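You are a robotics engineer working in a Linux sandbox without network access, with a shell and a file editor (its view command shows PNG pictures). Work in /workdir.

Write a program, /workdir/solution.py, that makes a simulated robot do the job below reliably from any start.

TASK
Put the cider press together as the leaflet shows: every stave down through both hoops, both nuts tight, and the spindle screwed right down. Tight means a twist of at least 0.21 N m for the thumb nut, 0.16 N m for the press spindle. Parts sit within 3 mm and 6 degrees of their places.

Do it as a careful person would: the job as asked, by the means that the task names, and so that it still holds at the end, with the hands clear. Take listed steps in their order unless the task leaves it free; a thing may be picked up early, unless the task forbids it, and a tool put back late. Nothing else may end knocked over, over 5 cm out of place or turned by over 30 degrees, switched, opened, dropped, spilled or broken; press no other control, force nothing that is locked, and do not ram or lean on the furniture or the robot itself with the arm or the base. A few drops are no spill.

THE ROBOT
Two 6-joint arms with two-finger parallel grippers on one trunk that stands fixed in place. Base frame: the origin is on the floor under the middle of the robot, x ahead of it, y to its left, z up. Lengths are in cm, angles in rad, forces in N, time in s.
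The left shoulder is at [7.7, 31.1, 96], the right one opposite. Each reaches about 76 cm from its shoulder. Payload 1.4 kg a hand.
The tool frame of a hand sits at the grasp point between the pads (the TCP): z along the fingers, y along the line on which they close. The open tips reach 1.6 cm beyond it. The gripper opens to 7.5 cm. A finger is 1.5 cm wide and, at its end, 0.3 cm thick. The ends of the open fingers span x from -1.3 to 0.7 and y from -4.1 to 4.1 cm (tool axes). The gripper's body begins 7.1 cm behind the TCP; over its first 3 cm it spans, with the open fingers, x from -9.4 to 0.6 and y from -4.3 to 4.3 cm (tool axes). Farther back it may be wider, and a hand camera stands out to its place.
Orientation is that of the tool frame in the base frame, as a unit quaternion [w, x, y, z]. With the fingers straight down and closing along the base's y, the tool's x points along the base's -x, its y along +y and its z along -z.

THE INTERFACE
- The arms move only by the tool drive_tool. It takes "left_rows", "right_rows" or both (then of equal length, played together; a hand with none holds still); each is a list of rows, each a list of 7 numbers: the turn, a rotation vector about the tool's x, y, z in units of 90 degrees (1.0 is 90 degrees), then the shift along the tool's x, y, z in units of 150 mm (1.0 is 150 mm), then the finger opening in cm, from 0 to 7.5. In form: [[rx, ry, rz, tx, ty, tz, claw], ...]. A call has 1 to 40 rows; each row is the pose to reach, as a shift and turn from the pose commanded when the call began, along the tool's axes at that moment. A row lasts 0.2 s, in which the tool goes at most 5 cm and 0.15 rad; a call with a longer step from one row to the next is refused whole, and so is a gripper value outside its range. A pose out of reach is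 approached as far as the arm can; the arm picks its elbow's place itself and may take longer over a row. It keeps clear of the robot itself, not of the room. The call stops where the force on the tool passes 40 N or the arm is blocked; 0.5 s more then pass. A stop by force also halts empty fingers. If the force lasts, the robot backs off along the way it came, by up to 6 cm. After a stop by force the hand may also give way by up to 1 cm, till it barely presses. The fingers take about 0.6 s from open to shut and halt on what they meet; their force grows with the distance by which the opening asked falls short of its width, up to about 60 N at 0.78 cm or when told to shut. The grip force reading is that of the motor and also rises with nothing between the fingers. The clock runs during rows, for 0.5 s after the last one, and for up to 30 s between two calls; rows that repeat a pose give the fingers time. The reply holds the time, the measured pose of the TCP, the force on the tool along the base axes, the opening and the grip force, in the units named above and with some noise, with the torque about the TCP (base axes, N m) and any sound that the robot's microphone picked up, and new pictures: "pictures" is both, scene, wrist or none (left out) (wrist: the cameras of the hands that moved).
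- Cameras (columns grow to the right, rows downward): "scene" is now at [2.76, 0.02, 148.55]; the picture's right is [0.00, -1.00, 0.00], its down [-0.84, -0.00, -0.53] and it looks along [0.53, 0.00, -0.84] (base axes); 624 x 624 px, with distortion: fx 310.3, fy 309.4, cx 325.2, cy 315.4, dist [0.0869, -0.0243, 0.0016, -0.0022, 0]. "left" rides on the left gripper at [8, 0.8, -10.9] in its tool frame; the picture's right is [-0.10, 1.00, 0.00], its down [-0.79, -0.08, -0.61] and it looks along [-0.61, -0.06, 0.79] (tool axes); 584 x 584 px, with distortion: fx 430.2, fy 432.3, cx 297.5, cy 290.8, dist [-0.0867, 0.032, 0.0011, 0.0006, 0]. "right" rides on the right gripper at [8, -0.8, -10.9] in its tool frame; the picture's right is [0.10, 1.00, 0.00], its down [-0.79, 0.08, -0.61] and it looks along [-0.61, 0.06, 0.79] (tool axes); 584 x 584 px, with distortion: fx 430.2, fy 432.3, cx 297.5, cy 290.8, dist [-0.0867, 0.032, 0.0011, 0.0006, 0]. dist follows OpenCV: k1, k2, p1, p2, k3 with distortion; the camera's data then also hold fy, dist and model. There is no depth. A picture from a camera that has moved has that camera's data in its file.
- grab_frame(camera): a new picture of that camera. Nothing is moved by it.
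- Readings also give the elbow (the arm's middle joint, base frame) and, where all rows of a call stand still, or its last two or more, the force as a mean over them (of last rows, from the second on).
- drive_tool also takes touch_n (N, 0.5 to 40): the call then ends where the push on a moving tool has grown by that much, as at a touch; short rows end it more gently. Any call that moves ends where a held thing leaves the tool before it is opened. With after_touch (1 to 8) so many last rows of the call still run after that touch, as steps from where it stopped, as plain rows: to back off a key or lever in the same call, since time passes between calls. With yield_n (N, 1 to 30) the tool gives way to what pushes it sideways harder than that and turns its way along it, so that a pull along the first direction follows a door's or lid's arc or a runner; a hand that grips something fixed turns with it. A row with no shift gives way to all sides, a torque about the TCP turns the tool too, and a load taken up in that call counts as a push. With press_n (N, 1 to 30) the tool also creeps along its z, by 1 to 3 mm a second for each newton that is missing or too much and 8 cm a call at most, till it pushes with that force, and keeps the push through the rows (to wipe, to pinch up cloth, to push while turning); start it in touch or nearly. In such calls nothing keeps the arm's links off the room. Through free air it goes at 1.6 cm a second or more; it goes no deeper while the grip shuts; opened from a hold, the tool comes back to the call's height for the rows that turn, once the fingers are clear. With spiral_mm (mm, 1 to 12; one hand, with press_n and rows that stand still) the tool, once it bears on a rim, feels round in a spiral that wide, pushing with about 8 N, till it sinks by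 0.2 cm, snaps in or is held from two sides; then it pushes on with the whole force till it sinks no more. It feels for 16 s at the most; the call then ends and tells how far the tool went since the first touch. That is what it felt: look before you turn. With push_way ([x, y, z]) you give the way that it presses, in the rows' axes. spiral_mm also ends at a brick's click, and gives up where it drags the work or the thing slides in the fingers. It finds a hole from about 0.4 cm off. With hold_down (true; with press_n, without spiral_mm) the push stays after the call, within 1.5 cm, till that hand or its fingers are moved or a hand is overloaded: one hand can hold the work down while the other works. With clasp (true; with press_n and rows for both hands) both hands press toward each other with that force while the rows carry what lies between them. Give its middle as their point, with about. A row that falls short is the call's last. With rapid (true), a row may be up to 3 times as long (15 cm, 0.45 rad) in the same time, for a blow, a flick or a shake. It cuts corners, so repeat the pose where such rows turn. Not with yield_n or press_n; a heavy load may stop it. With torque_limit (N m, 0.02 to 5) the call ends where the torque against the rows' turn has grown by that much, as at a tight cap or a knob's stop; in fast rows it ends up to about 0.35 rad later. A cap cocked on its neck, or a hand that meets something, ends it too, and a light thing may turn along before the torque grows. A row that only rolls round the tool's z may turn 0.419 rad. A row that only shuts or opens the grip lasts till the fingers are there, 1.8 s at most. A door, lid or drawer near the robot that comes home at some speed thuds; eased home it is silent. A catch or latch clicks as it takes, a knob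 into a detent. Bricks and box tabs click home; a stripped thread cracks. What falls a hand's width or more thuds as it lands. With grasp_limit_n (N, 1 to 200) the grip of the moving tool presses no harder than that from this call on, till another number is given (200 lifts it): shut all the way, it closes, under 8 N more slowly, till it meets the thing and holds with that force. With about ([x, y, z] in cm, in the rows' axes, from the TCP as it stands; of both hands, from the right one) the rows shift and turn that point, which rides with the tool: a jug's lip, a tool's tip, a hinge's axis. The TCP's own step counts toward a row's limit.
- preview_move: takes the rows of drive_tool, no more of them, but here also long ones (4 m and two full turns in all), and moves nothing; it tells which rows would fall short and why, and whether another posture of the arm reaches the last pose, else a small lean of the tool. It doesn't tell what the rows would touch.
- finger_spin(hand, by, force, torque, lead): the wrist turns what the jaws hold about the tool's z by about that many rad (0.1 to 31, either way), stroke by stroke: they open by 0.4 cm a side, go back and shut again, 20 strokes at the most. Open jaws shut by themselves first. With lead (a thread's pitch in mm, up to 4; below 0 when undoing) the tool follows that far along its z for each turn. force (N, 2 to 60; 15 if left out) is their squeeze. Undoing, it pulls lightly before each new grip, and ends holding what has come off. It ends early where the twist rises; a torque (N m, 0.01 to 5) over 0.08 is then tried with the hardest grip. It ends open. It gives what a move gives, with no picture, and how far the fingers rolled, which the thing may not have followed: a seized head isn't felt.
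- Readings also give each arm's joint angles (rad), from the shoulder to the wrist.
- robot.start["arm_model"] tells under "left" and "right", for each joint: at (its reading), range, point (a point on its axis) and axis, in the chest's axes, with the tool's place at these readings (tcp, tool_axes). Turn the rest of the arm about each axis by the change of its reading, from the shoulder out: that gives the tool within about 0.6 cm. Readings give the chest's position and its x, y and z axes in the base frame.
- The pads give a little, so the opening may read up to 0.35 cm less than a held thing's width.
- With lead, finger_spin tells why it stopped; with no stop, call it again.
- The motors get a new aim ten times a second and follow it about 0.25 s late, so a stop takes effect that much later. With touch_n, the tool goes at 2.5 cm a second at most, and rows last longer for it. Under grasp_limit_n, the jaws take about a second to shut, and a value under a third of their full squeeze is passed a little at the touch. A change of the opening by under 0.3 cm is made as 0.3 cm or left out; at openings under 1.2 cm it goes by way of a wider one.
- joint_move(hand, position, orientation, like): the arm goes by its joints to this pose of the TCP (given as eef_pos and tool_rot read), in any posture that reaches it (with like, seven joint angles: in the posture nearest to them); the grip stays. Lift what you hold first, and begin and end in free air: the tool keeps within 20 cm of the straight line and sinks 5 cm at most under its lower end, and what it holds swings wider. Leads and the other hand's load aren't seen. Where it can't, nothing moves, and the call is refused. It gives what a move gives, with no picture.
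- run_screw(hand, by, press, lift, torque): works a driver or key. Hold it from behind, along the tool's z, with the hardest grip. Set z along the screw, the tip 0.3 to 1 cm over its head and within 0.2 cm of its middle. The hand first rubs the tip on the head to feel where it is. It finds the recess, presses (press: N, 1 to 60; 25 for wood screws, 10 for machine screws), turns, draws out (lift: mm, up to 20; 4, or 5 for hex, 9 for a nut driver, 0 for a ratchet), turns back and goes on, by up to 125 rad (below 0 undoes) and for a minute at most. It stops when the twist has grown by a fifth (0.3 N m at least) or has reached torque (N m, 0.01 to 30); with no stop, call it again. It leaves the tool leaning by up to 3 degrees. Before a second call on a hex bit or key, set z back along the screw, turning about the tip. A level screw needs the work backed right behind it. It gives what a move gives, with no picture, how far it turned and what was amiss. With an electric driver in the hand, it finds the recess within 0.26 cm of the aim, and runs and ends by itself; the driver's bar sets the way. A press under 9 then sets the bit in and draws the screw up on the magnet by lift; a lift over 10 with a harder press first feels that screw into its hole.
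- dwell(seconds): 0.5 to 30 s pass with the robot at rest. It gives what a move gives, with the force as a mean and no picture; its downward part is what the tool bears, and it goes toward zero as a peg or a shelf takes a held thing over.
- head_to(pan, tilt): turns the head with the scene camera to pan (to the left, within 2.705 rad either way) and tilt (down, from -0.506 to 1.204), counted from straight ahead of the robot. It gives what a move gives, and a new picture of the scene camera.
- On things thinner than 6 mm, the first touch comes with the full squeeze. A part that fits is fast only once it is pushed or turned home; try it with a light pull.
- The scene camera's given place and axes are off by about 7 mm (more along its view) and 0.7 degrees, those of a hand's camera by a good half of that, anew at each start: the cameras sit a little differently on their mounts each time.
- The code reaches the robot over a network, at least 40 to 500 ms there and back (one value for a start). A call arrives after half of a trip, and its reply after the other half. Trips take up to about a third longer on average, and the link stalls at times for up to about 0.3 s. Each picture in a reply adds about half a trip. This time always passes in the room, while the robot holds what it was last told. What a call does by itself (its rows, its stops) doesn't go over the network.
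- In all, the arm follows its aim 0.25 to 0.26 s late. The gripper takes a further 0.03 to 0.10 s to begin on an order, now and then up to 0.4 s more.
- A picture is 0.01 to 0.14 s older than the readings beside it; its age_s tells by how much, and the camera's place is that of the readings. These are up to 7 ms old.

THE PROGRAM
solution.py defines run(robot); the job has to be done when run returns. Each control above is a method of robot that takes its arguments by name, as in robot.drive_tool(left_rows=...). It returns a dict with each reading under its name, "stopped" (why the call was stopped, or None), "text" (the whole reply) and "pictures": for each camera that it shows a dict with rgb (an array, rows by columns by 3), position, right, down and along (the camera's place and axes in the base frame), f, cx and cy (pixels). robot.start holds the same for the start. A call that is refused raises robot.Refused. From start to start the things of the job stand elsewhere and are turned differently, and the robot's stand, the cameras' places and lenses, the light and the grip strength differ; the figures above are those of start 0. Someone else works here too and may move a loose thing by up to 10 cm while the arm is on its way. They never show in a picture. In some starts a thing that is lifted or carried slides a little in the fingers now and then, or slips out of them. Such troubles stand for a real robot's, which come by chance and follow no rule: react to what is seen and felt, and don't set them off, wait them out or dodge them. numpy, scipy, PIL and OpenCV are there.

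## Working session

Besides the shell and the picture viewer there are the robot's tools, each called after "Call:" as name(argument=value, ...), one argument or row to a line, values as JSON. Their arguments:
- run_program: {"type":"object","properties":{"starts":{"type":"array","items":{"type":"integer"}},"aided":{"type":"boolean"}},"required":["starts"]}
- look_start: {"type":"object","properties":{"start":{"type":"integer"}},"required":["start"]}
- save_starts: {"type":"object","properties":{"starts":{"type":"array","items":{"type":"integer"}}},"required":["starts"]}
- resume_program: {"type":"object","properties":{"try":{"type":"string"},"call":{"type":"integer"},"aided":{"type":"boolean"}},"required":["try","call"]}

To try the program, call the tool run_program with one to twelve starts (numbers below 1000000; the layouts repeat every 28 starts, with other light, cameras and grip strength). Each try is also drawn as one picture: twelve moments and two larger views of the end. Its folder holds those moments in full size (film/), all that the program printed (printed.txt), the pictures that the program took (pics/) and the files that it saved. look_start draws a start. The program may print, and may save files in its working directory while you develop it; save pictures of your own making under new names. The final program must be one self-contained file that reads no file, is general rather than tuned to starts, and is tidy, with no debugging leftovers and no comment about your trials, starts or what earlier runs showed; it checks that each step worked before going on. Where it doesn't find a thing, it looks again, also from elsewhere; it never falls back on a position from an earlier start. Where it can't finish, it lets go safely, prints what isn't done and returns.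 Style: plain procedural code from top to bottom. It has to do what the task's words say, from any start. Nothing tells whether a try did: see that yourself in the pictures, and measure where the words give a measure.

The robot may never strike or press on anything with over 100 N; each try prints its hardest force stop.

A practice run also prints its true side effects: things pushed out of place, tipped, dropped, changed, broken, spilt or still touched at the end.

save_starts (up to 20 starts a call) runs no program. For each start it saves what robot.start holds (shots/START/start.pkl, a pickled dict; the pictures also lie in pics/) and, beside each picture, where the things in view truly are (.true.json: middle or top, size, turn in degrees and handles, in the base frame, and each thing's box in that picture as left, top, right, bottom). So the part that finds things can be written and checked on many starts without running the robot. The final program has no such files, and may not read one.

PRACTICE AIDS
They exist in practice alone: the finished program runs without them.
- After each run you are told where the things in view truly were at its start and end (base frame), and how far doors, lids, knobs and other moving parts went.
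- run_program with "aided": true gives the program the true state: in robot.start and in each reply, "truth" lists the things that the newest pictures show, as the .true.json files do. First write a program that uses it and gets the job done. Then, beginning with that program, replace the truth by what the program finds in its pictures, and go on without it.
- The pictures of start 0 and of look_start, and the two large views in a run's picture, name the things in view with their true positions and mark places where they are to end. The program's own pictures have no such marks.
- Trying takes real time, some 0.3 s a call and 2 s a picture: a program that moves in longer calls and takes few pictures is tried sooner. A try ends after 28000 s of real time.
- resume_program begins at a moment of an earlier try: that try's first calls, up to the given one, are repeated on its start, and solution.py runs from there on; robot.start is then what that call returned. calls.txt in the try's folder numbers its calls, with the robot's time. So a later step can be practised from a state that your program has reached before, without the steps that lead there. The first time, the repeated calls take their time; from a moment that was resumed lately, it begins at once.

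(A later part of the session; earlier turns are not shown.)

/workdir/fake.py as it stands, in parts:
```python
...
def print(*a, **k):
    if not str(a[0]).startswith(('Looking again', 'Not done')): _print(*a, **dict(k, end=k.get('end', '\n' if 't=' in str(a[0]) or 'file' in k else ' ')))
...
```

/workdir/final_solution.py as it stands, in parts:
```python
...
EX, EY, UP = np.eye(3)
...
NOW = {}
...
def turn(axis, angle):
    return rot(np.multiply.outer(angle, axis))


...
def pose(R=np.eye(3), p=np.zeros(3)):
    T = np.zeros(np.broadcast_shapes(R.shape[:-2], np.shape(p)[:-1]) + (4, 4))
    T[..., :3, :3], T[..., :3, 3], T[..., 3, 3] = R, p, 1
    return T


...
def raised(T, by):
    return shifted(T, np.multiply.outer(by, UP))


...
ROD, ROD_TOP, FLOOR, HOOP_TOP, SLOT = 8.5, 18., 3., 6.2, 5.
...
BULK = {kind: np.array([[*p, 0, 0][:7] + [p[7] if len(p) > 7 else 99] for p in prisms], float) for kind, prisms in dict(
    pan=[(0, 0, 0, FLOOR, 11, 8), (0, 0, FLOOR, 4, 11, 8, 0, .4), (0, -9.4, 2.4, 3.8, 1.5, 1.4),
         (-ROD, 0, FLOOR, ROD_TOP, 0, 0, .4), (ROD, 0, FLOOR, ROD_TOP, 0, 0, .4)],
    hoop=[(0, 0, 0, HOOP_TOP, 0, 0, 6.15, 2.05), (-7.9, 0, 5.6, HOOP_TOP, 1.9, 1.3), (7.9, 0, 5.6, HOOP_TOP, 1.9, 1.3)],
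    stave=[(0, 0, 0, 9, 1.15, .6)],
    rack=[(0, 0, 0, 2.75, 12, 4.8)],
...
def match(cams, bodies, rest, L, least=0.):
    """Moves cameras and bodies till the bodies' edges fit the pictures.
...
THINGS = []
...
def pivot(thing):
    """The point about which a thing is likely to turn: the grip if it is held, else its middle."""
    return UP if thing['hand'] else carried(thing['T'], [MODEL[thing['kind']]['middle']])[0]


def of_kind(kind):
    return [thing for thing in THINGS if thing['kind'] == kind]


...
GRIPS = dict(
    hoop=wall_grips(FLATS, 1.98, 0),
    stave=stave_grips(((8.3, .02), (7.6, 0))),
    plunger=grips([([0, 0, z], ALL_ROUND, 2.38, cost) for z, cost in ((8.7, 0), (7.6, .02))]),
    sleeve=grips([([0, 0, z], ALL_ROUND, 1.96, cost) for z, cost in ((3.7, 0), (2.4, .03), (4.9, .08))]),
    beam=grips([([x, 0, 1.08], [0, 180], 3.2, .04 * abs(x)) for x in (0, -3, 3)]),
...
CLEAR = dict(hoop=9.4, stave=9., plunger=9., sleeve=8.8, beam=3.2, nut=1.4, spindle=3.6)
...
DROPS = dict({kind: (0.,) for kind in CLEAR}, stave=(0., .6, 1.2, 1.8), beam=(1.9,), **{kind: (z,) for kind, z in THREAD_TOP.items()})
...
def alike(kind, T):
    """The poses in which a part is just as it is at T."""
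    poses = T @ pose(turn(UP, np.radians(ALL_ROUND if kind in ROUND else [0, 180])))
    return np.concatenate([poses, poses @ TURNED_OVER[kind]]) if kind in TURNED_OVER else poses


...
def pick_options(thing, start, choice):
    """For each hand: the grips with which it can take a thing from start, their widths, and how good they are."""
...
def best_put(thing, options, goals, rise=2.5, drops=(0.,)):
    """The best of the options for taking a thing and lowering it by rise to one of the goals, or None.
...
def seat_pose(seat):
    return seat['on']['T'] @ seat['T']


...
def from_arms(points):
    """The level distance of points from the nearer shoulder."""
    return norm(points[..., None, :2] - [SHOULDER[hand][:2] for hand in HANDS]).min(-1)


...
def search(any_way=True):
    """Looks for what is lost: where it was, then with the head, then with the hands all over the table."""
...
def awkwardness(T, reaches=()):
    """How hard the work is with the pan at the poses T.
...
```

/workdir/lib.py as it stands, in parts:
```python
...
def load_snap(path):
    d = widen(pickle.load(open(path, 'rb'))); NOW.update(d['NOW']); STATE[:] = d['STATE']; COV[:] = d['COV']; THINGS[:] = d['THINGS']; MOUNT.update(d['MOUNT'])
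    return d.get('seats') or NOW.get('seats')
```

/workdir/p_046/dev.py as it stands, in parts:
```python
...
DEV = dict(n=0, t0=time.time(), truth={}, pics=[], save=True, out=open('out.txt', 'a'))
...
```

```bash
cd /workdir && cat > drags.py <<'EOF'
import glob, re, numpy as np
rows = []
for f in sorted(glob.glob('runs/0[34]*/out.txt')):
    yaw = None; best = {}; d = None
    for l in open(f):
        m = re.match(r'\[(\d+) \d+\]\s+spot pan \[.*\] yaw (-?\d+) tilt \d+ (\S+) (\S+)', l)
        if m:
            s = float(m[3]) + float(m[4])
            if s > best.get(m[1], (-9,))[0]: best[m[1]] = (s, int(m[2]))
            yaw = best[m[1]][1]
        m = re.search(r'DRAG (\S+) \[(\S+) (\S+) \S+\] \((\w+)', l)
        if m: d = (float(m[1]), float(m[2]), float(m[3]), m[4], yaw); w = None
        m = re.search(r'pulled \((\S+) (\S+) (\S+)\)', l)
        if m: w = m.groups()
        m = re.search(r'pan at \[(\S+) (\S+) \S+\] \[(.*)\]', l)
        if m and d and w and d[4] is not None:
            rod, x, y, h, y0 = d; W = lambda a: (a + 180) % 360 - 180
            off = W(y0 + (180 if rod < 0 else 0) - np.degrees(np.arctan2(y, x))); L = np.hypot(x, y)
            pred = np.degrees(2 * np.arctan(np.tan(np.radians(off) / 2) * np.exp(-L / 23))) - off
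            if L > 8 and abs(pred) > 10: print(f[5:18], h[0], 'yaw0 %4d off %4d L %2.0f pred %4.0f real %4.0f' % (y0, off, L, pred, W(yaw - y0)), 'err', m[3].split()[-1], w)
            d = None
EOF
python drags.py
```

```text
033_start142/ l yaw0 -100 off  -69 L 12 pred   25 real   34 err 0.11 ('-0.40', '-11.70', '-0.20')
033_start142/ l yaw0  -66 off   98 L 12 pred  -29 real  -34 err -0.06 ('3.40', '2.20', '0.50')
033_start144/ l yaw0 -107 off -107 L 12 pred   30 real   35 err 0.06 ('-3.70', '14.70', '-0.60')
033_start154/ r yaw0   19 off  -71 L 15 pred   30 real   45 err 0.28 ('-8.00', '8.40', '-1.00')
033_start154/ r yaw0   64 off  -71 L  9 pred   19 real   21 err 0.01 ('-4.50', '-11.70', '0.40')
033_start168/ r yaw0  -86 off   94 L 12 pred  -29 real  -36 err -0.10 ('-5.40', '-10.60', '0.80')
033_start168/ r yaw0 -122 off  -91 L 12 pred   29 real   33 err 0.07 ('1.00', '-9.80', '-0.40')
033_start174/ r yaw0  -90 off  -59 L 12 pred   22 real   37 err 0.25 ('11.00', '-8.80', '0.10')
033_start174/ r yaw0  -53 off  111 L 12 pred  -29 real  -35 err -0.07 ('2.60', '-14.00', '-0.60')
033_start176/ r yaw0   83 off   98 L  9 pred  -22 real  -26 err -0.05 ('-6.30', '-17.90', '2.60')
033_start176/ l yaw0   57 off -123 L 15 pred   35 real   45 err 0.14 ('-1.00', '19.50', '4.40')
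033_start178/ r yaw0  -86 off  -86 L 15 pred   34 real   43 err 0.12 ('1.60', '-10.70', '-0.40')
033_start178/ r yaw0  -72 off  108 L  9 pred  -22 real  -28 err -0.05 ('-3.00', '-11.70', '-0.30')
033_start181/ r yaw0  161 off -139 L  9 pred   17 real   18 err 0.00 ('7.00', '-3.50', '-6.20')
034_start144/ l yaw0  -88 off  -88 L 12 pred   28 real   35 err 0.09 ('7.50', '-0.70', '-1.20')
034_start144/ r yaw0  -53 off   96 L  9 pred  -22 real  -27 err -0.05 ('3.90', '-3.60', '-0.20')
034_start189/ r yaw0  -95 off  -95 L 12 pred   29 real   34 err 0.06 ('6.10', '0.30', '-0.90')
034_start189/ r yaw0  -61 off  103 L 12 pred  -30 real  -37 err -0.09 ('0.90', '-4.20', '0.30')
034_start191/ r yaw0  -90 off  -45 L  9 pred   14 real   15 err 0.01 ('1.30', '-14.70', '-0.60')
034_start192/ l yaw0   73 off -107 L 15 pred   37 real   44 err 0.10 ('-4.60', '15.50', '0.60')
034_start192/ l yaw0  113 off  113 L  9 pred  -22 real  -26 err -0.05 ('8.10', '-6.70', '-0.80')
034_start193/ l yaw0  -28 off   77 L  9 pred  -20 real  -27 err -0.11 ('-0.40', '-8.70', '-4.50')
034_start193/ l yaw0  -55 off   94 L 15 pred  -36 real  -42 err -0.10 ('-0.20', '14.30', '-0.20')
035_start144/ l yaw0  -87 off  -87 L 12 pred   28 real   36 err 0.12 ('3.60', '-0.40', '-3.40')
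035_start144/ l yaw0  -51 off  129 L  9 pred  -19 real  -28 err -0.05 ('-6.00', '14.80', '0.50')
035_start144/ l yaw0  -79 off  -94 L  9 pred   22 real   27 err 0.07 ('-6.70', '14.70', '0.70')
035_start144/ r yaw0  -79 off   85 L  9 pred  -22 real  -27 err -0.07 ('-2.60', '-4.50', '0.00')
035_start196/ l yaw0  -85 off  -85 L 12 pred   28 real   35 err 0.11 ('3.80', '1.60', '-2.30')
035_start196/ r yaw0  -50 off  114 L 12 pred  -29 real  -38 err -0.09 ('-2.40', '-10.20', '-0.50')
035_start200/ l yaw0  -87 off  -87 L 12 pred   28 real   36 err 0.11 ('4.40', '-1.90', '-3.20')
035_start200/ r yaw0  -51 off   98 L  9 pred  -22 real  -29 err -0.08 ('3.50', '-4.30', '-3.70')
035_start201/ l yaw0  -94 off -109 L 12 pred   29 real   37 err 0.12 ('-5.20', '19.50', '4.60')
035_start201/ l yaw0  -57 off  138 L 12 pred  -24 real  -35 err -0.13 ('-1.70', '-11.00', '-6.10')
035_start203/ l yaw0  -25 off -129 L 15 pred   34 real   35 err -0.12 ('-17.30', '5.20', '2.00')
035_start203/ l yaw0   -2 off  118 L 19 pred  -46 real  -55 err -0.13 ('-12.80', '3.60', '3.50')
035_start203/ l yaw0  -57 off   92 L 15 pred  -35 real  -42 err -0.13 ('3.40', '11.20', '-0.40')
035_start205/ r yaw0  -90 off   74 L 12 pred  -26 real  -34 err -0.14 ('7.60', '2.00', '-4.40')
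035_start205/ l yaw0 -116 off  -71 L 12 pred   25 real   31 err 0.06 ('-8.00', '-9.40', '-0.20')
035_start210/ r yaw0    1 off  -73 L  9 pred   20 real   26 err 0.12 ('-12.40', '6.50', '4.00')
035_start210/ r yaw0   27 off  -93 L 12 pred   29 real    3 err -0.01 ('-3.30', '0.60', '0.80')
035_start210/ r yaw0   30 off  -90 L 12 pred   29 real   36 err 0.11 ('-9.30', '4.70', '1.10')
035_start210/ r yaw0   66 off  -39 L  9 pred   12 real    5 err -0.13 ('-5.80', '-14.90', '-0.60')
035_start210/ l yaw0  116 off   41 L 12 pred  -16 real  -55 err -0.70 ('-12.70', '-3.20', '0.30')
036_start144/ l yaw0  -87 off  -87 L 12 pred   28 real   36 err 0.11 ('1.80', '-0.80', '-2.50')
036_start144/ r yaw0  -51 off   98 L 12 pred  -29 real  -35 err -0.08 ('0.10', '-6.80', '0.20')
036_start210/ r yaw0   21 off  111 L 12 pred  -29 real  -32 err -0.05 ('1.70', '5.20', '-0.60')
036_start210/ r yaw0    6 off  -53 L  9 pred   16 real   12 err 0.15 ('-2.10', '-2.20', '2.50')
036_start210/ r yaw0   18 off  -72 L  9 pred   20 real   26 err 0.13 ('-0.80', '-12.90', '-1.70')
036_start210/ r yaw0   44 off  103 L  9 pred  -22 real  -29 err -0.10 ('-13.60', '-10.20', '2.60')
036_start312/ l yaw0  -88 off  -88 L 12 pred   28 real   35 err 0.10 ('2.70', '0.80', '-2.70')
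036_start315/ l yaw0  -20 off -110 L  9 pred   22 real   24 err 0.04 ('4.80', '-6.70', '-1.20')
036_start322/ r yaw0    2 off  -72 L  9 pred   20 real   27 err 0.13 ('-12.20', '6.70', '4.30')
036_start322/ r yaw0   29 off  103 L  9 pred  -22 real  -27 err -0.06 ('10.20', '4.60', '-7.30')
036_start322/ r yaw0  -13 off -103 L 15 pred   37 real   47 err 0.13 ('0.40', '-4.30', '-5.20')
037_start203/ l yaw0  -20 off -110 L 12 pred   29 real   33 err 0.05 ('-2.20', '-6.50', '-0.10')
037_start315/ l yaw0  -24 off  -69 L  9 pred   19 real   27 err 0.17 ('-11.50', '-6.60', '-0.90')
037_start316/ l yaw0   82 off -112 L 15 pred   37 real   49 err 0.17 ('-6.70', '14.80', '5.70')
037_start316/ l yaw0  131 off   56 L  9 pred  -16 real  -29 err -0.22 ('-8.40', '-8.60', '-1.70')
037_start316/ r yaw0  102 off   57 L  9 pred  -17 real  -23 err -0.06 ('-10.80', '8.70', '1.10')
037_start336/ l yaw0  -86 off  -86 L 12 pred   28 real   36 err 0.11 ('5.30', '0.10', '-1.60')
037_start336/ r yaw0  -50 off  115 L 15 pred  -36 real  -45 err -0.09 ('-3.30', '-11.70', '-0.60')
037_start339/ l yaw0 -173 off   37 L 12 pred  -15 real  -19 err -0.05 ('9.80', '4.50', '0.70')
037_start342/ l yaw0  -91 off  -60 L 15 pred   27 real   31 err 0.04 ('-3.30', '-8.00', '0.00')
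037_start342/ l yaw0  -60 off   75 L 12 pred  -26 real  -35 err -0.18 ('5.20', '12.40', '-0.10')
037_start343/ l yaw0  -25 off  -55 L  9 pred   16 real   34 err 0.34 ('-12.40', '-6.20', '-2.30')
037_start344/ l yaw0   82 off  -98 L 15 pred   36 real   45 err 0.11 ('-2.80', '2.90', '0.30')
037_start344/ l yaw0  119 off   88 L 12 pred  -28 real  -33 err -0.09 ('5.10', '9.50', '-0.20')
038_start366/ r yaw0 -101 off  109 L  9 pred  -22 real  -25 err -0.09 ('-6.40', '-5.30', '-1.30')
038_start367/ r yaw0 -173 off   37 L 12 pred  -15 real  -50 err -0.63 ('-2.00', '-13.40', '1.90')
038_start367/ r yaw0  137 off   77 L  9 pred  -20 real  -27 err -0.09 ('-8.90', '-13.30', '1.20')
038_start369/ l yaw0  -94 off  -94 L 12 pred   29 real   37 err 0.13 ('-4.60', '15.30', '4.70')
038_start369/ l yaw0  -57 off  123 L 15 pred  -35 real  137 err 3.04 ('1.10', '-3.80', '-0.20')
038_start373/ l yaw0  -90 off -105 L  9 pred   22 real   28 err 0.06 ('-7.00', '14.50', '1.20')
038_start373/ l yaw0  -62 off  118 L 12 pred  -29 real  -35 err -0.08 ('0.70', '-4.00', '0.40')
038_start374/ r yaw0  -87 off  -72 L 15 pred   31 real   35 err 0.02 ('-5.40', '-12.70', '-0.50')
038_start374/ r yaw0  -52 off   97 L 15 pred  -36 real  -44 err -0.13 ('0.80', '6.20', '-0.60')
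038_start381/ l yaw0 -160 off   35 L 12 pred  -14 real  -21 err -0.09 ('6.10', '6.00', '-1.80')
038_start383/ r yaw0  -71 off  109 L  9 pred  -22 real  153 err 3.07 ('1.20', '-18.80', '3.40')
038_start385/ r yaw0  -96 off  -96 L 12 pred   29 real   35 err 0.07 ('5.00', '0.50', '-1.70')
038_start385/ r yaw0  -61 off  103 L 12 pred  -30 real  -37 err -0.08 ('1.00', '-4.60', '0.10')
038_start387/ l yaw0  -90 off  -45 L  9 pred   14 real   21 err 0.10 ('-3.90', '-2.20', '-0.50')
039_start203/ l yaw0  -19 off -109 L  9 pred   22 real   24 err 0.03 ('2.40', '-7.00', '0.40')
039_start209/ l yaw0  179 off   29 L 12 pred  -12 real  -18 err -0.09 ('-3.30', '1.60', '0.10')
039_start369/ l yaw0  -94 off   86 L 15 pred  -34 real  -39 err -0.08 ('5.90', '11.80', '0.40')
039_start369/ l yaw0 -133 off  -88 L 15 pred   35 real   44 err 0.12 ('-12.70', '0.90', '2.00')
039_start381/ l yaw0 -160 off   35 L 12 pred  -14 real  -17 err -0.03 ('4.20', '6.90', '-0.40')
039_start385/ r yaw0  -96 off  -96 L 12 pred   29 real   35 err 0.07 ('3.60', '-0.10', '-0.60')
039_start388/ l yaw0   73 off -107 L 15 pred   37 real   44 err 0.10 ('-3.20', '13.50', '-0.20')
039_start389/ l yaw0  -28 off  107 L 15 pred  -37 real  -42 err -0.08 ('1.90', '9.30', '-1.60')
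039_start389/ r yaw0 -107 off  -32 L  9 pred   10 real   36 err -1.11 ('-11.90', '8.00', '3.10')
039_start396/ l yaw0  -87 off  -87 L 12 pred   28 real   36 err 0.12 ('4.40', '0.20', '-2.80')
039_start396/ r yaw0  -60 off   89 L 12 pred  -29 real  -37 err -0.11 ('-1.90', '-1.10', '0.40')
042_start425/ l yaw0  -94 off -109 L 12 pred   29 real   38 err 0.13 ('-2.60', '19.00', '2.60')
042_start425/ l yaw0  -56 off  124 L 12 pred  -28 real  -35 err -0.08 ('2.80', '-8.80', '-1.20')
042_start433/ r yaw0  179 off -136 L 15 pred   32 real   35 err 0.02 ('11.30', '5.90', '-7.60')
042_start444/ r yaw0   72 off -108 L 15 pred   37 real   44 err 0.08 ('3.00', '1.20', '0.20')
045_start425/ l yaw0  -94 off -109 L 12 pred   29 real   37 err 0.12 ('-3.50', '21.20', '4.80')
045_start425/ r yaw0  -57 off  137 L 15 pred  -31 real  -44 err -0.21 ('-1.90', '-18.30', '2.90')
045_start433/ l yaw0 -160 off   35 L  9 pred  -11 real  -17 err -0.06 ('-1.00', '12.30', '4.60')
045_start451/ r yaw0 -173 off   37 L 12 pred  -15 real  -36 err -0.39 ('1.30', '-12.20', '-1.30')
045_start451/ l yaw0  151 off -103 L  9 pred   22 real   25 err 0.03 ('0.70', '-6.60', '-2.40')
045_start462/ r yaw0    1 off   91 L 15 pred  -35 real  -42 err -0.14 ('-9.70', '10.60', '0.00')
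045_start462/ r yaw0  -41 off -100 L  9 pred   22 real   27 err 0.08 ('-16.60', '12.20', '4.90')
045_start462/ r yaw0   -1 off  -60 L 12 pred   22 real   59 err 0.66 ('-4.00', '-13.30', '-2.00')
045_start462/ r yaw0   58 off  117 L 15 pred  -36 real  -46 err -0.14 ('-17.50', '-10.50', '4.70')
047_start1022 r yaw0    1 off  106 L 19 pred  -46 real  -51 err -0.11 ('-1.80', '10.20', '0.00')
047_start1022 r yaw0  -50 off   55 L  9 pred  -16 real  -33 err -0.28 ('-5.60', '-11.00', '-1.10')
047_start1022 r yaw0 -114 off  -24 L 15 pred   11 real   56 err 0.79 ('-14.50', '8.90', '3.20')
047_start1022 l yaw0  -58 off   46 L 15 pred  -21 real  -68 err -0.83 ('-14.60', '-1.60', '1.20')
047_start1022 l yaw0 -126 off -110 L  9 pred   22 real   26 err 0.05 ('-10.00', '-6.00', '-6.10')
047_start490/ r yaw0    1 off  -73 L  9 pred   20 real   26 err 0.13 ('-19.00', '5.30', '8.80')
047_start490/ l yaw0   11 off  101 L  9 pred  -22 real  -25 err -0.06 ('-20.30', '1.00', '2.70')
```

```bash
cd /workdir && cat > t_slots.py <<'EOF'
exec(open('/workdir/lib.py').read())
seats = load_snap('/workdir/runs/047_start%s/snap_hoop.pkl' % sys.argv[1])
DEV['out'] = open('/dev/null', 'w')
pan, hoop = of_kind('pan')[0], of_kind('hoop')[0]
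THINGS[:] = [t for t in THINGS if t['kind'] in ('pan', 'hoop', 'stave', 'rack', 'leaflet')]
stave = min(of_kind('stave'), key=lambda thing: from_arms(pivot(thing)))
options = pick_options(stave, stave['T'], GRIPS)
yaws = np.arange(-90, 90, 15)
print('         ', ' '.join('%12d' % y for y in yaws))
for x, y in ((48, -13), (52, -12), (55, -12), (57, -18), (52, -20), (48, -22)):
    row = []
    for yaw in yaws:
        T = pose(turn(UP, np.radians(yaw)), [x, y, 74]); pan['T'], hoop['T'] = T, raised(T, FLOOR)
        w = []
        for ghosts in (0, 1):
            worst = 9
            for slot in seats['stave']:
                NOW['ghosts'] = [(BULK['stave'], seat_pose(o)) for o in seats['stave'] if o is not slot] * ghosts
                p = best_put(stave, options, alike('stave', seat_pose(slot)), CLEAR['stave'], DROPS['stave'])
                worst = min(worst, p['worth'] if p else -9)
                if worst == -9: break
            w.append(' --' if worst == -9 else '%3.0f' % (100 * worst))
        row.append('%2.0f:%s/%s  ' % (awkwardness(T), *w))
    print('%3d %4d ' % (x, y), ' '.join(row), flush=True)
EOF
export OMP_NUM_THREADS=1; (time python t_slots.py 1022 > /tmp/a.txt 2>&1) 2>&1 | grep real & python t_slots.py 490 > /tmp/b.txt 2>&1; wait; cat /tmp/a.txt /tmp/b.txt
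```

```text
real	0m6.600s
                   -90          -75          -60          -45          -30          -15            0           15           30           45           60           75
 48  -13  13: --/ --   13: --/ --   15: --/ --   17: --/ --   15: --/ --   13: --/ --   13: --/ --   13: 48/ 30   16: 17/ -3   20: 68/ 41   16: 48/ 21   13: 48/ 21  
 52  -12  15: --/ --   15: --/ --   17: --/ --   19: --/ --   17: --/ --   15: --/ --   15: --/ --   15: --/ --   18: 21/  1   22: 27/ -0   19: 48/ 21   15: 43/ 21  
 55  -12  18: --/ --   18: --/ --   19: --/ --   21: --/ --   20: --/ --   18: --/ --   18: --/ --   18: --/ --   20: 21/  2   23: --/ --   22: 47/ 20   18: --/ --  
 57  -18  23: --/ --   23: --/ --   25: --/ --   27: --/ --   25: --/ --   23: --/ --   23: --/ --   23: --/ --   26: --/ --   30: --/ --   27: --/ --   23: --/ --  
 52  -20  21: --/ --   21: --/ --   23: --/ --   25: --/ --   22: --/ --   21: --/ --   21: --/ --   21: --/ --   25: --/ --   27: --/ --   24: --/ --   21: --/ --  
 48  -22  20: --/ --   20: --/ --   22: --/ --   23: --/ --   21: --/ --   20: --/ --   20: --/ --   21: --/ --   25: --/ --   25: --/ --   22: --/ --   20: --/ --  
                   -90          -75          -60          -45          -30          -15            0           15           30           45           60           75
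 48  -13  13: --/ --   13: --/ --   15: --/ --   17: --/ --   15: --/ --   13: --/ --   13: --/ --   13: 49/ 30   16: 18/ -2   20: 65/ 35   16: 49/ 21   13: 49/ 21  
 52  -12  15: --/ --   15: --/ --   17: --/ --   19: --/ --   17: --/ --   15: --/ --   15: --/ --   15: --/ --   18: 22/  3   22: 26/ -1   19: 49/ 21   15: 34/ 17  
 55  -12  18: --/ --   18: --/ --   19: --/ --   21: --/ --   20: --/ --   18: --/ --   18: --/ --   18: --/ --   20: 23/  3   23: --/ --   22: 46/ 19   18: --/ --  
 57  -18  23: --/ --   23: --/ --   25: --/ --   27: --/ --   25: --/ --   23: --/ --   23: --/ --   23: --/ --   26: --/ --   30: --/ --   27: --/ --   23: --/ --  
 52  -20  21: --/ --   21: --/ --   23: --/ --   25: --/ --   22: --/ --   21: --/ --   21: --/ --   21: --/ --   25: --/ --   27: --/ --   24: --/ --   21: --/ --  
 48  -22  20: --/ --   20: --/ --   22: --/ --   23: --/ --   21: --/ --   20: --/ --   20: --/ --   21: --/ --   25: --/ --   25: --/ --   22: --/ --   20: --/ --  
```

```bash
cd /workdir && sed -i "s/^options = pick_options.*/options = [(hand, *GRIPS['stave'][:2], .3 - GRIPS['stave'][2]) for hand in HANDS]\nfor s in sorted(of_kind('stave'), key=lambda thing: from_arms(pivot(thing))): print(s['T'][:2, 3], [(o[0], len(o[1])) for o in pick_options(s, s['T'], GRIPS)])/" t_slots.py; export OMP_NUM_THREADS=1; (time python t_slots.py 1022 > /tmp/a.txt 2>&1) 2>&1 | grep real & python t_slots.py 490 > /tmp/b.txt 2>&1; wait; cat /tmp/a.txt /tmp/b.txt
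```

```text
real	1m37.202s
[49.03 22.28] [('left', 119), ('right', 4)]
[48.81 17.69] [('left', 124), ('right', 27)]
[48.57 13.08] [('left', 116), ('right', 44)]
[48.31 8.50] [('left', 91), ('right', 52)]
[54.25 22.01] [('left', 88)]
[48.08 3.91] [('left', 87), ('right', 57)]
[54.01 17.41] [('left', 98), ('right', 6)]
[53.79 12.82] [('left', 93), ('right', 43)]
[53.52 8.22] [('left', 70), ('right', 52)]
[53.29 3.63] [('left', 65), ('right', 53)]
                   -90          -75          -60          -45          -30          -15            0           15           30           45           60           75
 48  -13  13: 76/ 60   13: 76/ 68   15: 76/ 62   17: 76/ 55   15: 78/ 55   13: 78/ 60   13: 78/ 56   13: 78/ 64   16: 78/ 69   20: 78/ 55   16: 78/ 55   13: 76/ 55  
 52  -12  15: 76/ 55   15: 76/ 55   17: 76/ 55   19: 76/ 55   17: 76/ 55   15: 76/ 60   15: 56/ 54   15: 56/ 54   18: 75/ 62   22: 76/ 55   19: 76/ 55   15: 76/ 55  
 55  -12  18: 72/ 54   18: 76/ 51   19: 76/ 54   21: 75/ 54   20: 76/ 54   18: 76/ 54   18: 31/  9   18: 68/ 50   20: 60/ 54   23: 75/ 54   22: 76/ 54   18: 72/ 54  
 57  -18  23: 76/ 54   23: 76/ 51   25: 69/ 54   27: 66/ 54   25: 76/ 54   23: 48/ 29   23: --/ --   23: 44/ 19   26: 63/ 41   30: 75/ 54   27: 76/ 54   23: 66/ 54  
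 52  -20  21: 76/ 55   21: 76/ 55   23: 76/ 55   25: 76/ 55   22: 76/ 55   21: 76/ 55   21: 73/ 54   21: 73/ 54   25: 73/ 55   27: 76/ 55   24: 76/ 55   21: 76/ 55  
 48  -22  20: 76/ 55   20: 76/ 55   22: 76/ 55   23: 78/ 55   21: 80/ 55   20: 82/ 56   20: 83/ 55   21: 83/ 55   25: 82/ 55   25: 79/ 55   22: 78/ 55   20: 76/ 55  
[48.88 22.40] [('left', 119), ('right', 4)]
[48.64 17.81] [('left', 124), ('right', 24)]
[48.44 13.18] [('left', 116), ('right', 52)]
[48.18 8.60] [('left', 90), ('right', 59)]
[54.07 22.14] [('left', 90)]
[47.95 3.99] [('left', 86), ('right', 65)]
[53.83 17.54] [('left', 98), ('right', 6)]
[53.63 12.94] [('left', 95), ('right', 30)]
[53.40 8.33] [('left', 70), ('right', 41)]
[53.16 3.74] [('left', 65), ('right', 57)]
                   -90          -75          -60          -45          -30          -15            0           15           30           45           60           75
 48  -13  13: 76/ 55   13: 76/ 67   15: 76/ 62   17: 76/ 55   15: 76/ 55   13: 78/ 60   13: 78/ 55   13: 78/ 63   16: 78/ 66   20: 78/ 55   16: 78/ 55   13: 76/ 55  
 52  -12  15: 76/ 55   15: 76/ 54   17: 76/ 54   19: 76/ 55   17: 76/ 55   15: 76/ 60   15: 56/ 54   15: 56/ 54   18: 75/ 60   22: 76/ 55   19: 76/ 55   15: 76/ 55  
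 55  -12  18: 72/ 54   18: 76/ 51   19: 76/ 52   21: 72/ 54   20: 76/ 54   18: 76/ 54   18: 31/  8   18: 67/ 47   20: 60/ 54   23: 75/ 54   22: 76/ 54   18: 68/ 54  
 57  -18  23: 76/ 51   23: 76/ 51   25: 68/ 54   27: 66/ 54   25: 76/ 54   23: 48/ 31   23: --/ --   23: 44/ 19   26: 63/ 41   30: 75/ 54   27: 76/ 54   23: 66/ 54  
 52  -20  21: 76/ 55   21: 76/ 55   23: 76/ 55   25: 76/ 55   22: 76/ 55   21: 76/ 55   21: 68/ 54   21: 68/ 54   25: 70/ 54   27: 76/ 55   24: 76/ 55   21: 76/ 55  
 48  -22  20: 76/ 55   20: 76/ 55   22: 76/ 55   23: 78/ 55   21: 78/ 55   20: 78/ 55   20: 79/ 55   21: 79/ 55   25: 78/ 55   25: 78/ 55   22: 78/ 55   20: 76/ 55  
```

```bash
cd /workdir && grep -n "def floor_under" -B8 -A12 p/06_find.py; cat ed.py; cat final.py; sed -n 30,258p p/05_moves.py
```

```text
121-    inside = masks.any(0)
122-    around = (cv2.dilate(inside.astype(np.uint8), np.ones((9, 9))) > cv2.dilate(inside.astype(np.uint8), np.ones((3, 3))))
123-    if not around.any():
124-        return 0.
125-    main = masks.sum((1, 2)).argmax()
126-    return np.where(masks[:, inside], signs[:, inside], -1).max(0).mean() - np.maximum(signs[main][around], 0).mean()
127-
128-
129:def floor_under(points):
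130-    """The height of what a loose part would rest on at some points."""
131-    height = np.full(len(points), TABLE)
132-    for thing in others_than([]):
133-        if thing['kind'] in ('pan', 'rack'):
134-            _, _, _, top, a, b = BULK[thing['kind']][0, :6]
135-            height[(np.abs(carried(inv(thing['T']), points)[:, :2]) < [a, b]).all(1)] = TABLE + top
136-    return height
137-
138-
139-def resting(kind, way, middles, yaws):
140-    """Poses of a thing that rests in one way on some points."""
141-    corners = MODEL[kind]['points'] @ rot(way).T
def sub(path, *pairs):
    s = open('/workdir/p/' + path).read()
    for a, b in zip(pairs[::2], pairs[1::2]):
        assert s.count(a) == 1, (path, s.count(a), a)
        s = s.replace(a, b)
    open('/workdir/p/' + path, 'w').write(s)
# builds the final program: all parts, without the tracing
import glob, re, ast
src = ''.join(open(f).read() for f in sorted(glob.glob('/workdir/p/0*.py')))
lines = [l for l in src.split('\n') if not re.match(r'\s*(robot = )?trace(_\w+)?\(', l)]
out = '\n'.join(lines)
ast.parse(out)
assert 'trace' not in out.replace('np.trace', ''), [l for l in lines if 'trace' in l]
open('/workdir/final_solution.py', 'w').write(out)
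print(len(lines), 'lines')


def gaps(points, radii, room, far=3.):
    """The gap between balls and the nearest prism of room, counted up to far."""
    P, r = points.reshape(-1, 3), np.broadcast_to(radii, points.shape[:-1]).ravel()
    gap = np.full(len(P), far)
    for prism, frame, half, extent in zip(room['prisms'], room['frames'], room['half'], room['extent']):
        near = np.flatnonzero(P[:, 2] - r < frame[2, 3] + extent[2] + far)
        near = near[(np.abs(P[near, :2] - frame[:2, 3]) < extent[:2] + far + r[near, None]).all(1)]
        if len(near):
            local = np.abs((P[near] - frame[:3, 3]) @ frame[:3, :3])
            out = local[:, :2] - prism[4:6]
            side = norm(np.maximum(out, 0)) + np.minimum(out.max(1), 0) - prism[6]
            out = np.c_[np.maximum(side, -side - prism[7]), local[:, 2] - half[2]]
            gap[near] = np.minimum(gap[near], norm(np.maximum(out, 0)) + np.minimum(out.max(1), 0) - r[near])
    return gap.reshape(points.shape[:-1])


def arm_balls(hand, T, opening):
    """Balls that fill hand, wrist and forearm with the tool at the poses T."""
    balls = BALLS[hand]
    points, wrist, _ = chain(hand, inverse(hand, T))
    own = balls[:, :3] + np.multiply.outer(opening, balls[:, 4:] * EY / 2)
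    joint = carried(pose(wrist, points[..., 3, :]), [[-6.3, 0, 0], [-3.5, 0, -6], [0, 0, -7.4]])
    forearm = points[..., 2:3, :] + (points[..., 1:2, :] - points[..., 2:3, :]) * np.linspace(.2, 1, 5)[:, None]
    return np.concatenate([carried(T, own), joint, forearm], -2), np.r_[balls[:, 3], 4, 3.3, 4, [4.2] * 5]


def clearance(hand, T, opening, room, cargo=None, partner=None):
    """The least gap that the arm, and points that it carries, keep with the tool at the poses T."""
    points, radii = arm_balls(hand, T, opening)
    if cargo is not None:
        points, radii = np.concatenate([points, carried(T, cargo)], -2), np.r_[radii, np.zeros(len(cargo))]
    gap = np.minimum(gaps(points, radii, room), points[..., 2] - radii - TABLE).min(-1)
    if partner is not None:
        theirs, sizes = partner
        coarse = (radii > .9) | (np.arange(len(radii)) % 4 == 0)
        points, radii = points[..., coarse, :], radii[coarse]
        apart = norm(points)[..., None] ** 2 + norm(theirs) ** 2 - 2 * points @ theirs.T
        gap = np.minimum(gap, (np.sqrt(np.maximum(apart, 0)) - radii[:, None] - sizes).min((-1, -2)) - ARMS_APART)
    return gap


def cargo_of(hand):
    thing = held(hand)
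    return carried(thing['T'], SKIN[thing['kind']]) if thing else None


def as_partner(hand, poses=None):
    """Balls that fill an arm where it is, or at each of some poses."""
    poses = tool(hand)[None] if poses is None else poses
    points, radii = arm_balls(hand, poses, width(hand))
    coarse = (radii > .9) | (np.arange(len(radii)) % 4 == 0)
    points, radii = points[:, coarse].reshape(-1, 3), np.tile(radii[coarse], len(poses))
    if held(hand):
        cargo = carried(poses, cargo_of(hand)).reshape(-1, 3)
        points, radii = np.vstack([points, cargo]), np.r_[radii, np.zeros(len(cargo))]
    return points, radii


def route(hand, goal, opening):
    """Tool poses between which the arm gets to goal by its joints without touching anything, or None.

    If the hand is hemmed in, more ways are tried, and at last narrower ones.
    """
    start, room, cargo, partner = tool(hand), obstacles(), cargo_of(hand), as_partner(OTHER[hand])
    ends = np.array([start, goal])
    at_ends = clearance(hand, ends, opening, room, cargo, partner)
    vias = [raised(backed(T, back), up) for T in ends for back, up in ((0, 3), (0, 7), (0, 12), (0, 17), (5, 0), (5, 5), (10, 4), (7, 11))]
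    middle = inverse(hand, ends)[:, 0]

    def roomy(T, least, slope):
        wanted = np.minimum(at_ends, least) - .15 + slope * norm(T[:, None, :3, 3] - ends[:, :3, 3])
        return clearance(hand, T, opening, room, cargo, partner) >= np.minimum(wanted.min(1), 1.5)

    for count, *margin in ((12, 1.5, .2), (60, 1.5, .2), (100, .7, .07)):
        towards = RANDOM.uniform(middle.min() - .3, middle.max() + .3, count)
        places = SHOULDER[hand] + turn(UP, towards)[:, :, 0] * RANDOM.uniform(26, 56, (count, 1)) + UP * RANDOM.uniform(2, 20, (count, 1))
        extra = pose(leaning(towards + RANDOM.normal(0, .5, count), RANDOM.uniform(.5, 1.3, count)), places)
        nearby = shifted(ends, RANDOM.uniform([-10, -10, 0], [10, 10, 10], (count - 12, 2, 3))).reshape(-1, 4, 4)
        nodes = np.concatenate([np.array(vias), extra, nearby])
        nodes = nodes[ease(hand, nodes) > .03]
        nodes = np.concatenate([ends, nodes[roomy(nodes, *margin)]])
        q = inverse(hand, nodes)
        cost = norm((q[:, None] - q) * [45, 35, 30, 22, 22, 22]) + 4
        free = set()
        while True:
            before = dijkstra(cost, indices=0, return_predecessors=True)[1]
            if before[1] < 0:
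                break
            path = [1]
            while path[0]:
                path.insert(0, before[path[0]])
            for a, b in zip(path, path[1:]):
                if (a, b) not in free:
                    if not roomy(forward(hand, np.linspace(q[a], q[b], int(cost[a, b] / 1.2))), *margin).all():
                        cost[a, b] = cost[b, a] = 0
                        break
                    free.add((a, b))
            else:
                return nodes[path]
    return None


# ---------------------------------------------------------------- moving

def paced(at, step, angle=.13):
    """Poses at(0..1), a row apart, that start and end gently."""
    for n in range(1, 400):
        speed = np.minimum(np.minimum(np.arange(n), np.arange(n)[::-1]) + 1, 3)
        T = at(np.r_[0, np.cumsum(speed) / speed.sum()])
        turns = norm(rotvec(T[1:, :3, :3] @ np.swapaxes(T[:-1, :3, :3], 1, 2)))
        if norm(np.diff(T[:, :3, 3], axis=0)).max() <= step and turns.max() <= angle:
            return list(T[1:])


def straight(A, B, step=1.5):
    return paced(lambda s: twisted(A, np.outer(s, twist_to(A, B))), step)


def rows_for(hand, commands, opening):
    D = inv(NOW['command'][hand]) @ commands
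    return np.c_[rotvec(D[:, :3, :3]) / (np.pi / 2), D[:, :3, 3] / 15, np.full(len(D), opening)].tolist()


def play(commands, free=True, **options):
    """Plays commanded poses {hand: poses}. Returns why the robot stopped on the way, if it did."""
    for k in range(0, max(len(T) for T in commands.values()), 40):
        rows = {hand + '_rows': rows_for(hand, T[k:k + 40], NOW['opening'][hand]) for hand, T in commands.items()}
        reply = NOW['robot'].drive_tool(**rows, **options)
        take_readings(reply)
        stopped = reply['stopped'] or next((key for key in reply if 'out of reach' in key), None)
        for hand, T in commands.items():
            last = T[k:k + 40][-1]
            NOW['calm'][hand] = 0 if stopped else NOW['calm'][hand] + free
            trust = 1 if stopped else free * max(1 / (NOW['calm'][hand] + 1), .12)
            NOW['command'][hand] = twisted(last, trust * twist_to(last, NOW['reading'][hand]))
        trace_play(commands, reply, stopped, options)
        check_loads()
        if stopped:
            return stopped
    return None


def small_steps(hand, commands, angle=.147):
    """Fills in commands wherever the step from the one before is too long for a row."""
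    T = np.concatenate([NOW['command'][hand][None], commands])
    return np.array([row for A, B in zip(T, T[1:]) for row in paced(lambda s: twisted(A, np.outer(s, twist_to(A, B))), 4.8, angle)])


def commands_for(hand, poses, angle=.147):
    """The commands that truly bring the tool to poses."""
    return small_steps(hand, forward(hand, angles_for(hand, np.array(poses))), angle)


def aimed(hand):
    """Where the tool would truly be if it were just where it was told to go."""
    return tool(hand) @ inv(NOW['reading'][hand]) @ NOW['command'][hand]


def glide(hand, goal, step=1.5, **options):
    """Moves the tool in a straight line."""
    return play({hand: commands_for(hand, straight(aimed(hand), goal, step) + [goal])}, **options)


def set_jaws(hand, opening, **options):
    NOW['opening'][hand] = opening
    return play({hand: np.array([NOW['command'][hand]] * 2)}, free=False, **options)


def withdraw(hand):
    """Takes the fingers away from what is between or beside them."""
    start, room = aimed(hand), obstacles()
    ways = np.array([backed(start, 4.5), raised(backed(start, 2.5), 2.5), raised(start, 4.5), backed(start, 3.)])
    steps = np.array([twisted(start, np.outer([.2, .4, .7, 1], twist_to(start, T))) for T in ways])
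    gap = clearance(hand, steps, width(hand), room, partner=as_partner(OTHER[hand]))
    worth = np.interp(gap.min(1), [-3, -.4, .25], [-40, -1.6, 1]) + .2 * np.minimum(gap[:, -1], 1.5)
    worth += 200 * np.minimum(ease(hand, steps).min(1) - .02, 0)
    if ease(hand, ways[worth.argmax()]) > -.02:
        glide(hand, ways[worth.argmax()], 1.)


def park_poses(hand):
    towards, out, high = grid(SIDE[hand] * np.array([.95, .6, .2, -.3]), [30, 25], [6, 12])
    return pose(leaning(towards, .45), SHOULDER[hand] + turn(UP, towards)[:, :, 0] * out[:, None] + UP * high[:, None])


def make_way(hand, partner):
    """Parks an arm if it is near balls that the other one is going to fill."""
    room, opening = obstacles(), width(hand)
    if clearance(hand, tool(hand), opening, room, partner=partner) >= min(clearance(hand, tool(hand), opening, room), 1.5):
        return
    poses = park_poses(hand)
    poses = poses[(ease(hand, poses) > .05) & (clearance(hand, poses, opening, room, partner=partner) > 1.5)]
    if not any(travel(hand, T, ask=False) for T in poses):
        raise RuntimeError('the arms are in each other\'s way')


def travel(hand, goal, opening=None, then=(), ask=True):
    """Takes the tool to goal round all obstacles, with room for the poses that it will then take. Tells whether it got there."""
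    opening = NOW['opening'][hand] if opening is None else opening
    widest = width(hand) if held(hand) else max(opening, width(hand))
    if ease(hand, goal) < 0:
        return False
    if not held(hand) and clearance(hand, tool(hand), widest, obstacles()) < .3:
        withdraw(hand)
    if ask:
        make_way(OTHER[hand], as_partner(hand, np.array([goal, *then])))
    path = route(hand, goal, widest)
    if path is None and ask and travel(OTHER[hand], park_poses(OTHER[hand])[0], ask=False):
        path = route(hand, goal, widest)
    if path is None:
        return False
    q = inverse(hand, path)
    poses = [T for a, b in zip(q, q[1:]) for T in paced(lambda s: forward(hand, a + np.outer(s, b - a)), 3.5 if held(hand) else 4.4)]
    NOW['opening'][hand] = opening
    commands = np.concatenate([NOW['command'][hand][None], commands_for(hand, poses + [goal])])
    if stopped := play({hand: commands[1:]}):
        reached = norm(commands[:, :3, 3] - NOW['reading'][hand][:3, 3]).argmin()
        play({hand: small_steps(hand, commands[:max(reached, 1)][:-6:-1])})
    return not stopped


def park():
    """Takes both hands up and aside."""
    for hand in HANDS:
        poses = park_poses(hand)
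        if norm(twist_to(poses[0], tool(hand))) > 1:
            any(travel(hand, T, None if held(hand) else 7.5, ask=False) for T in poses)
```

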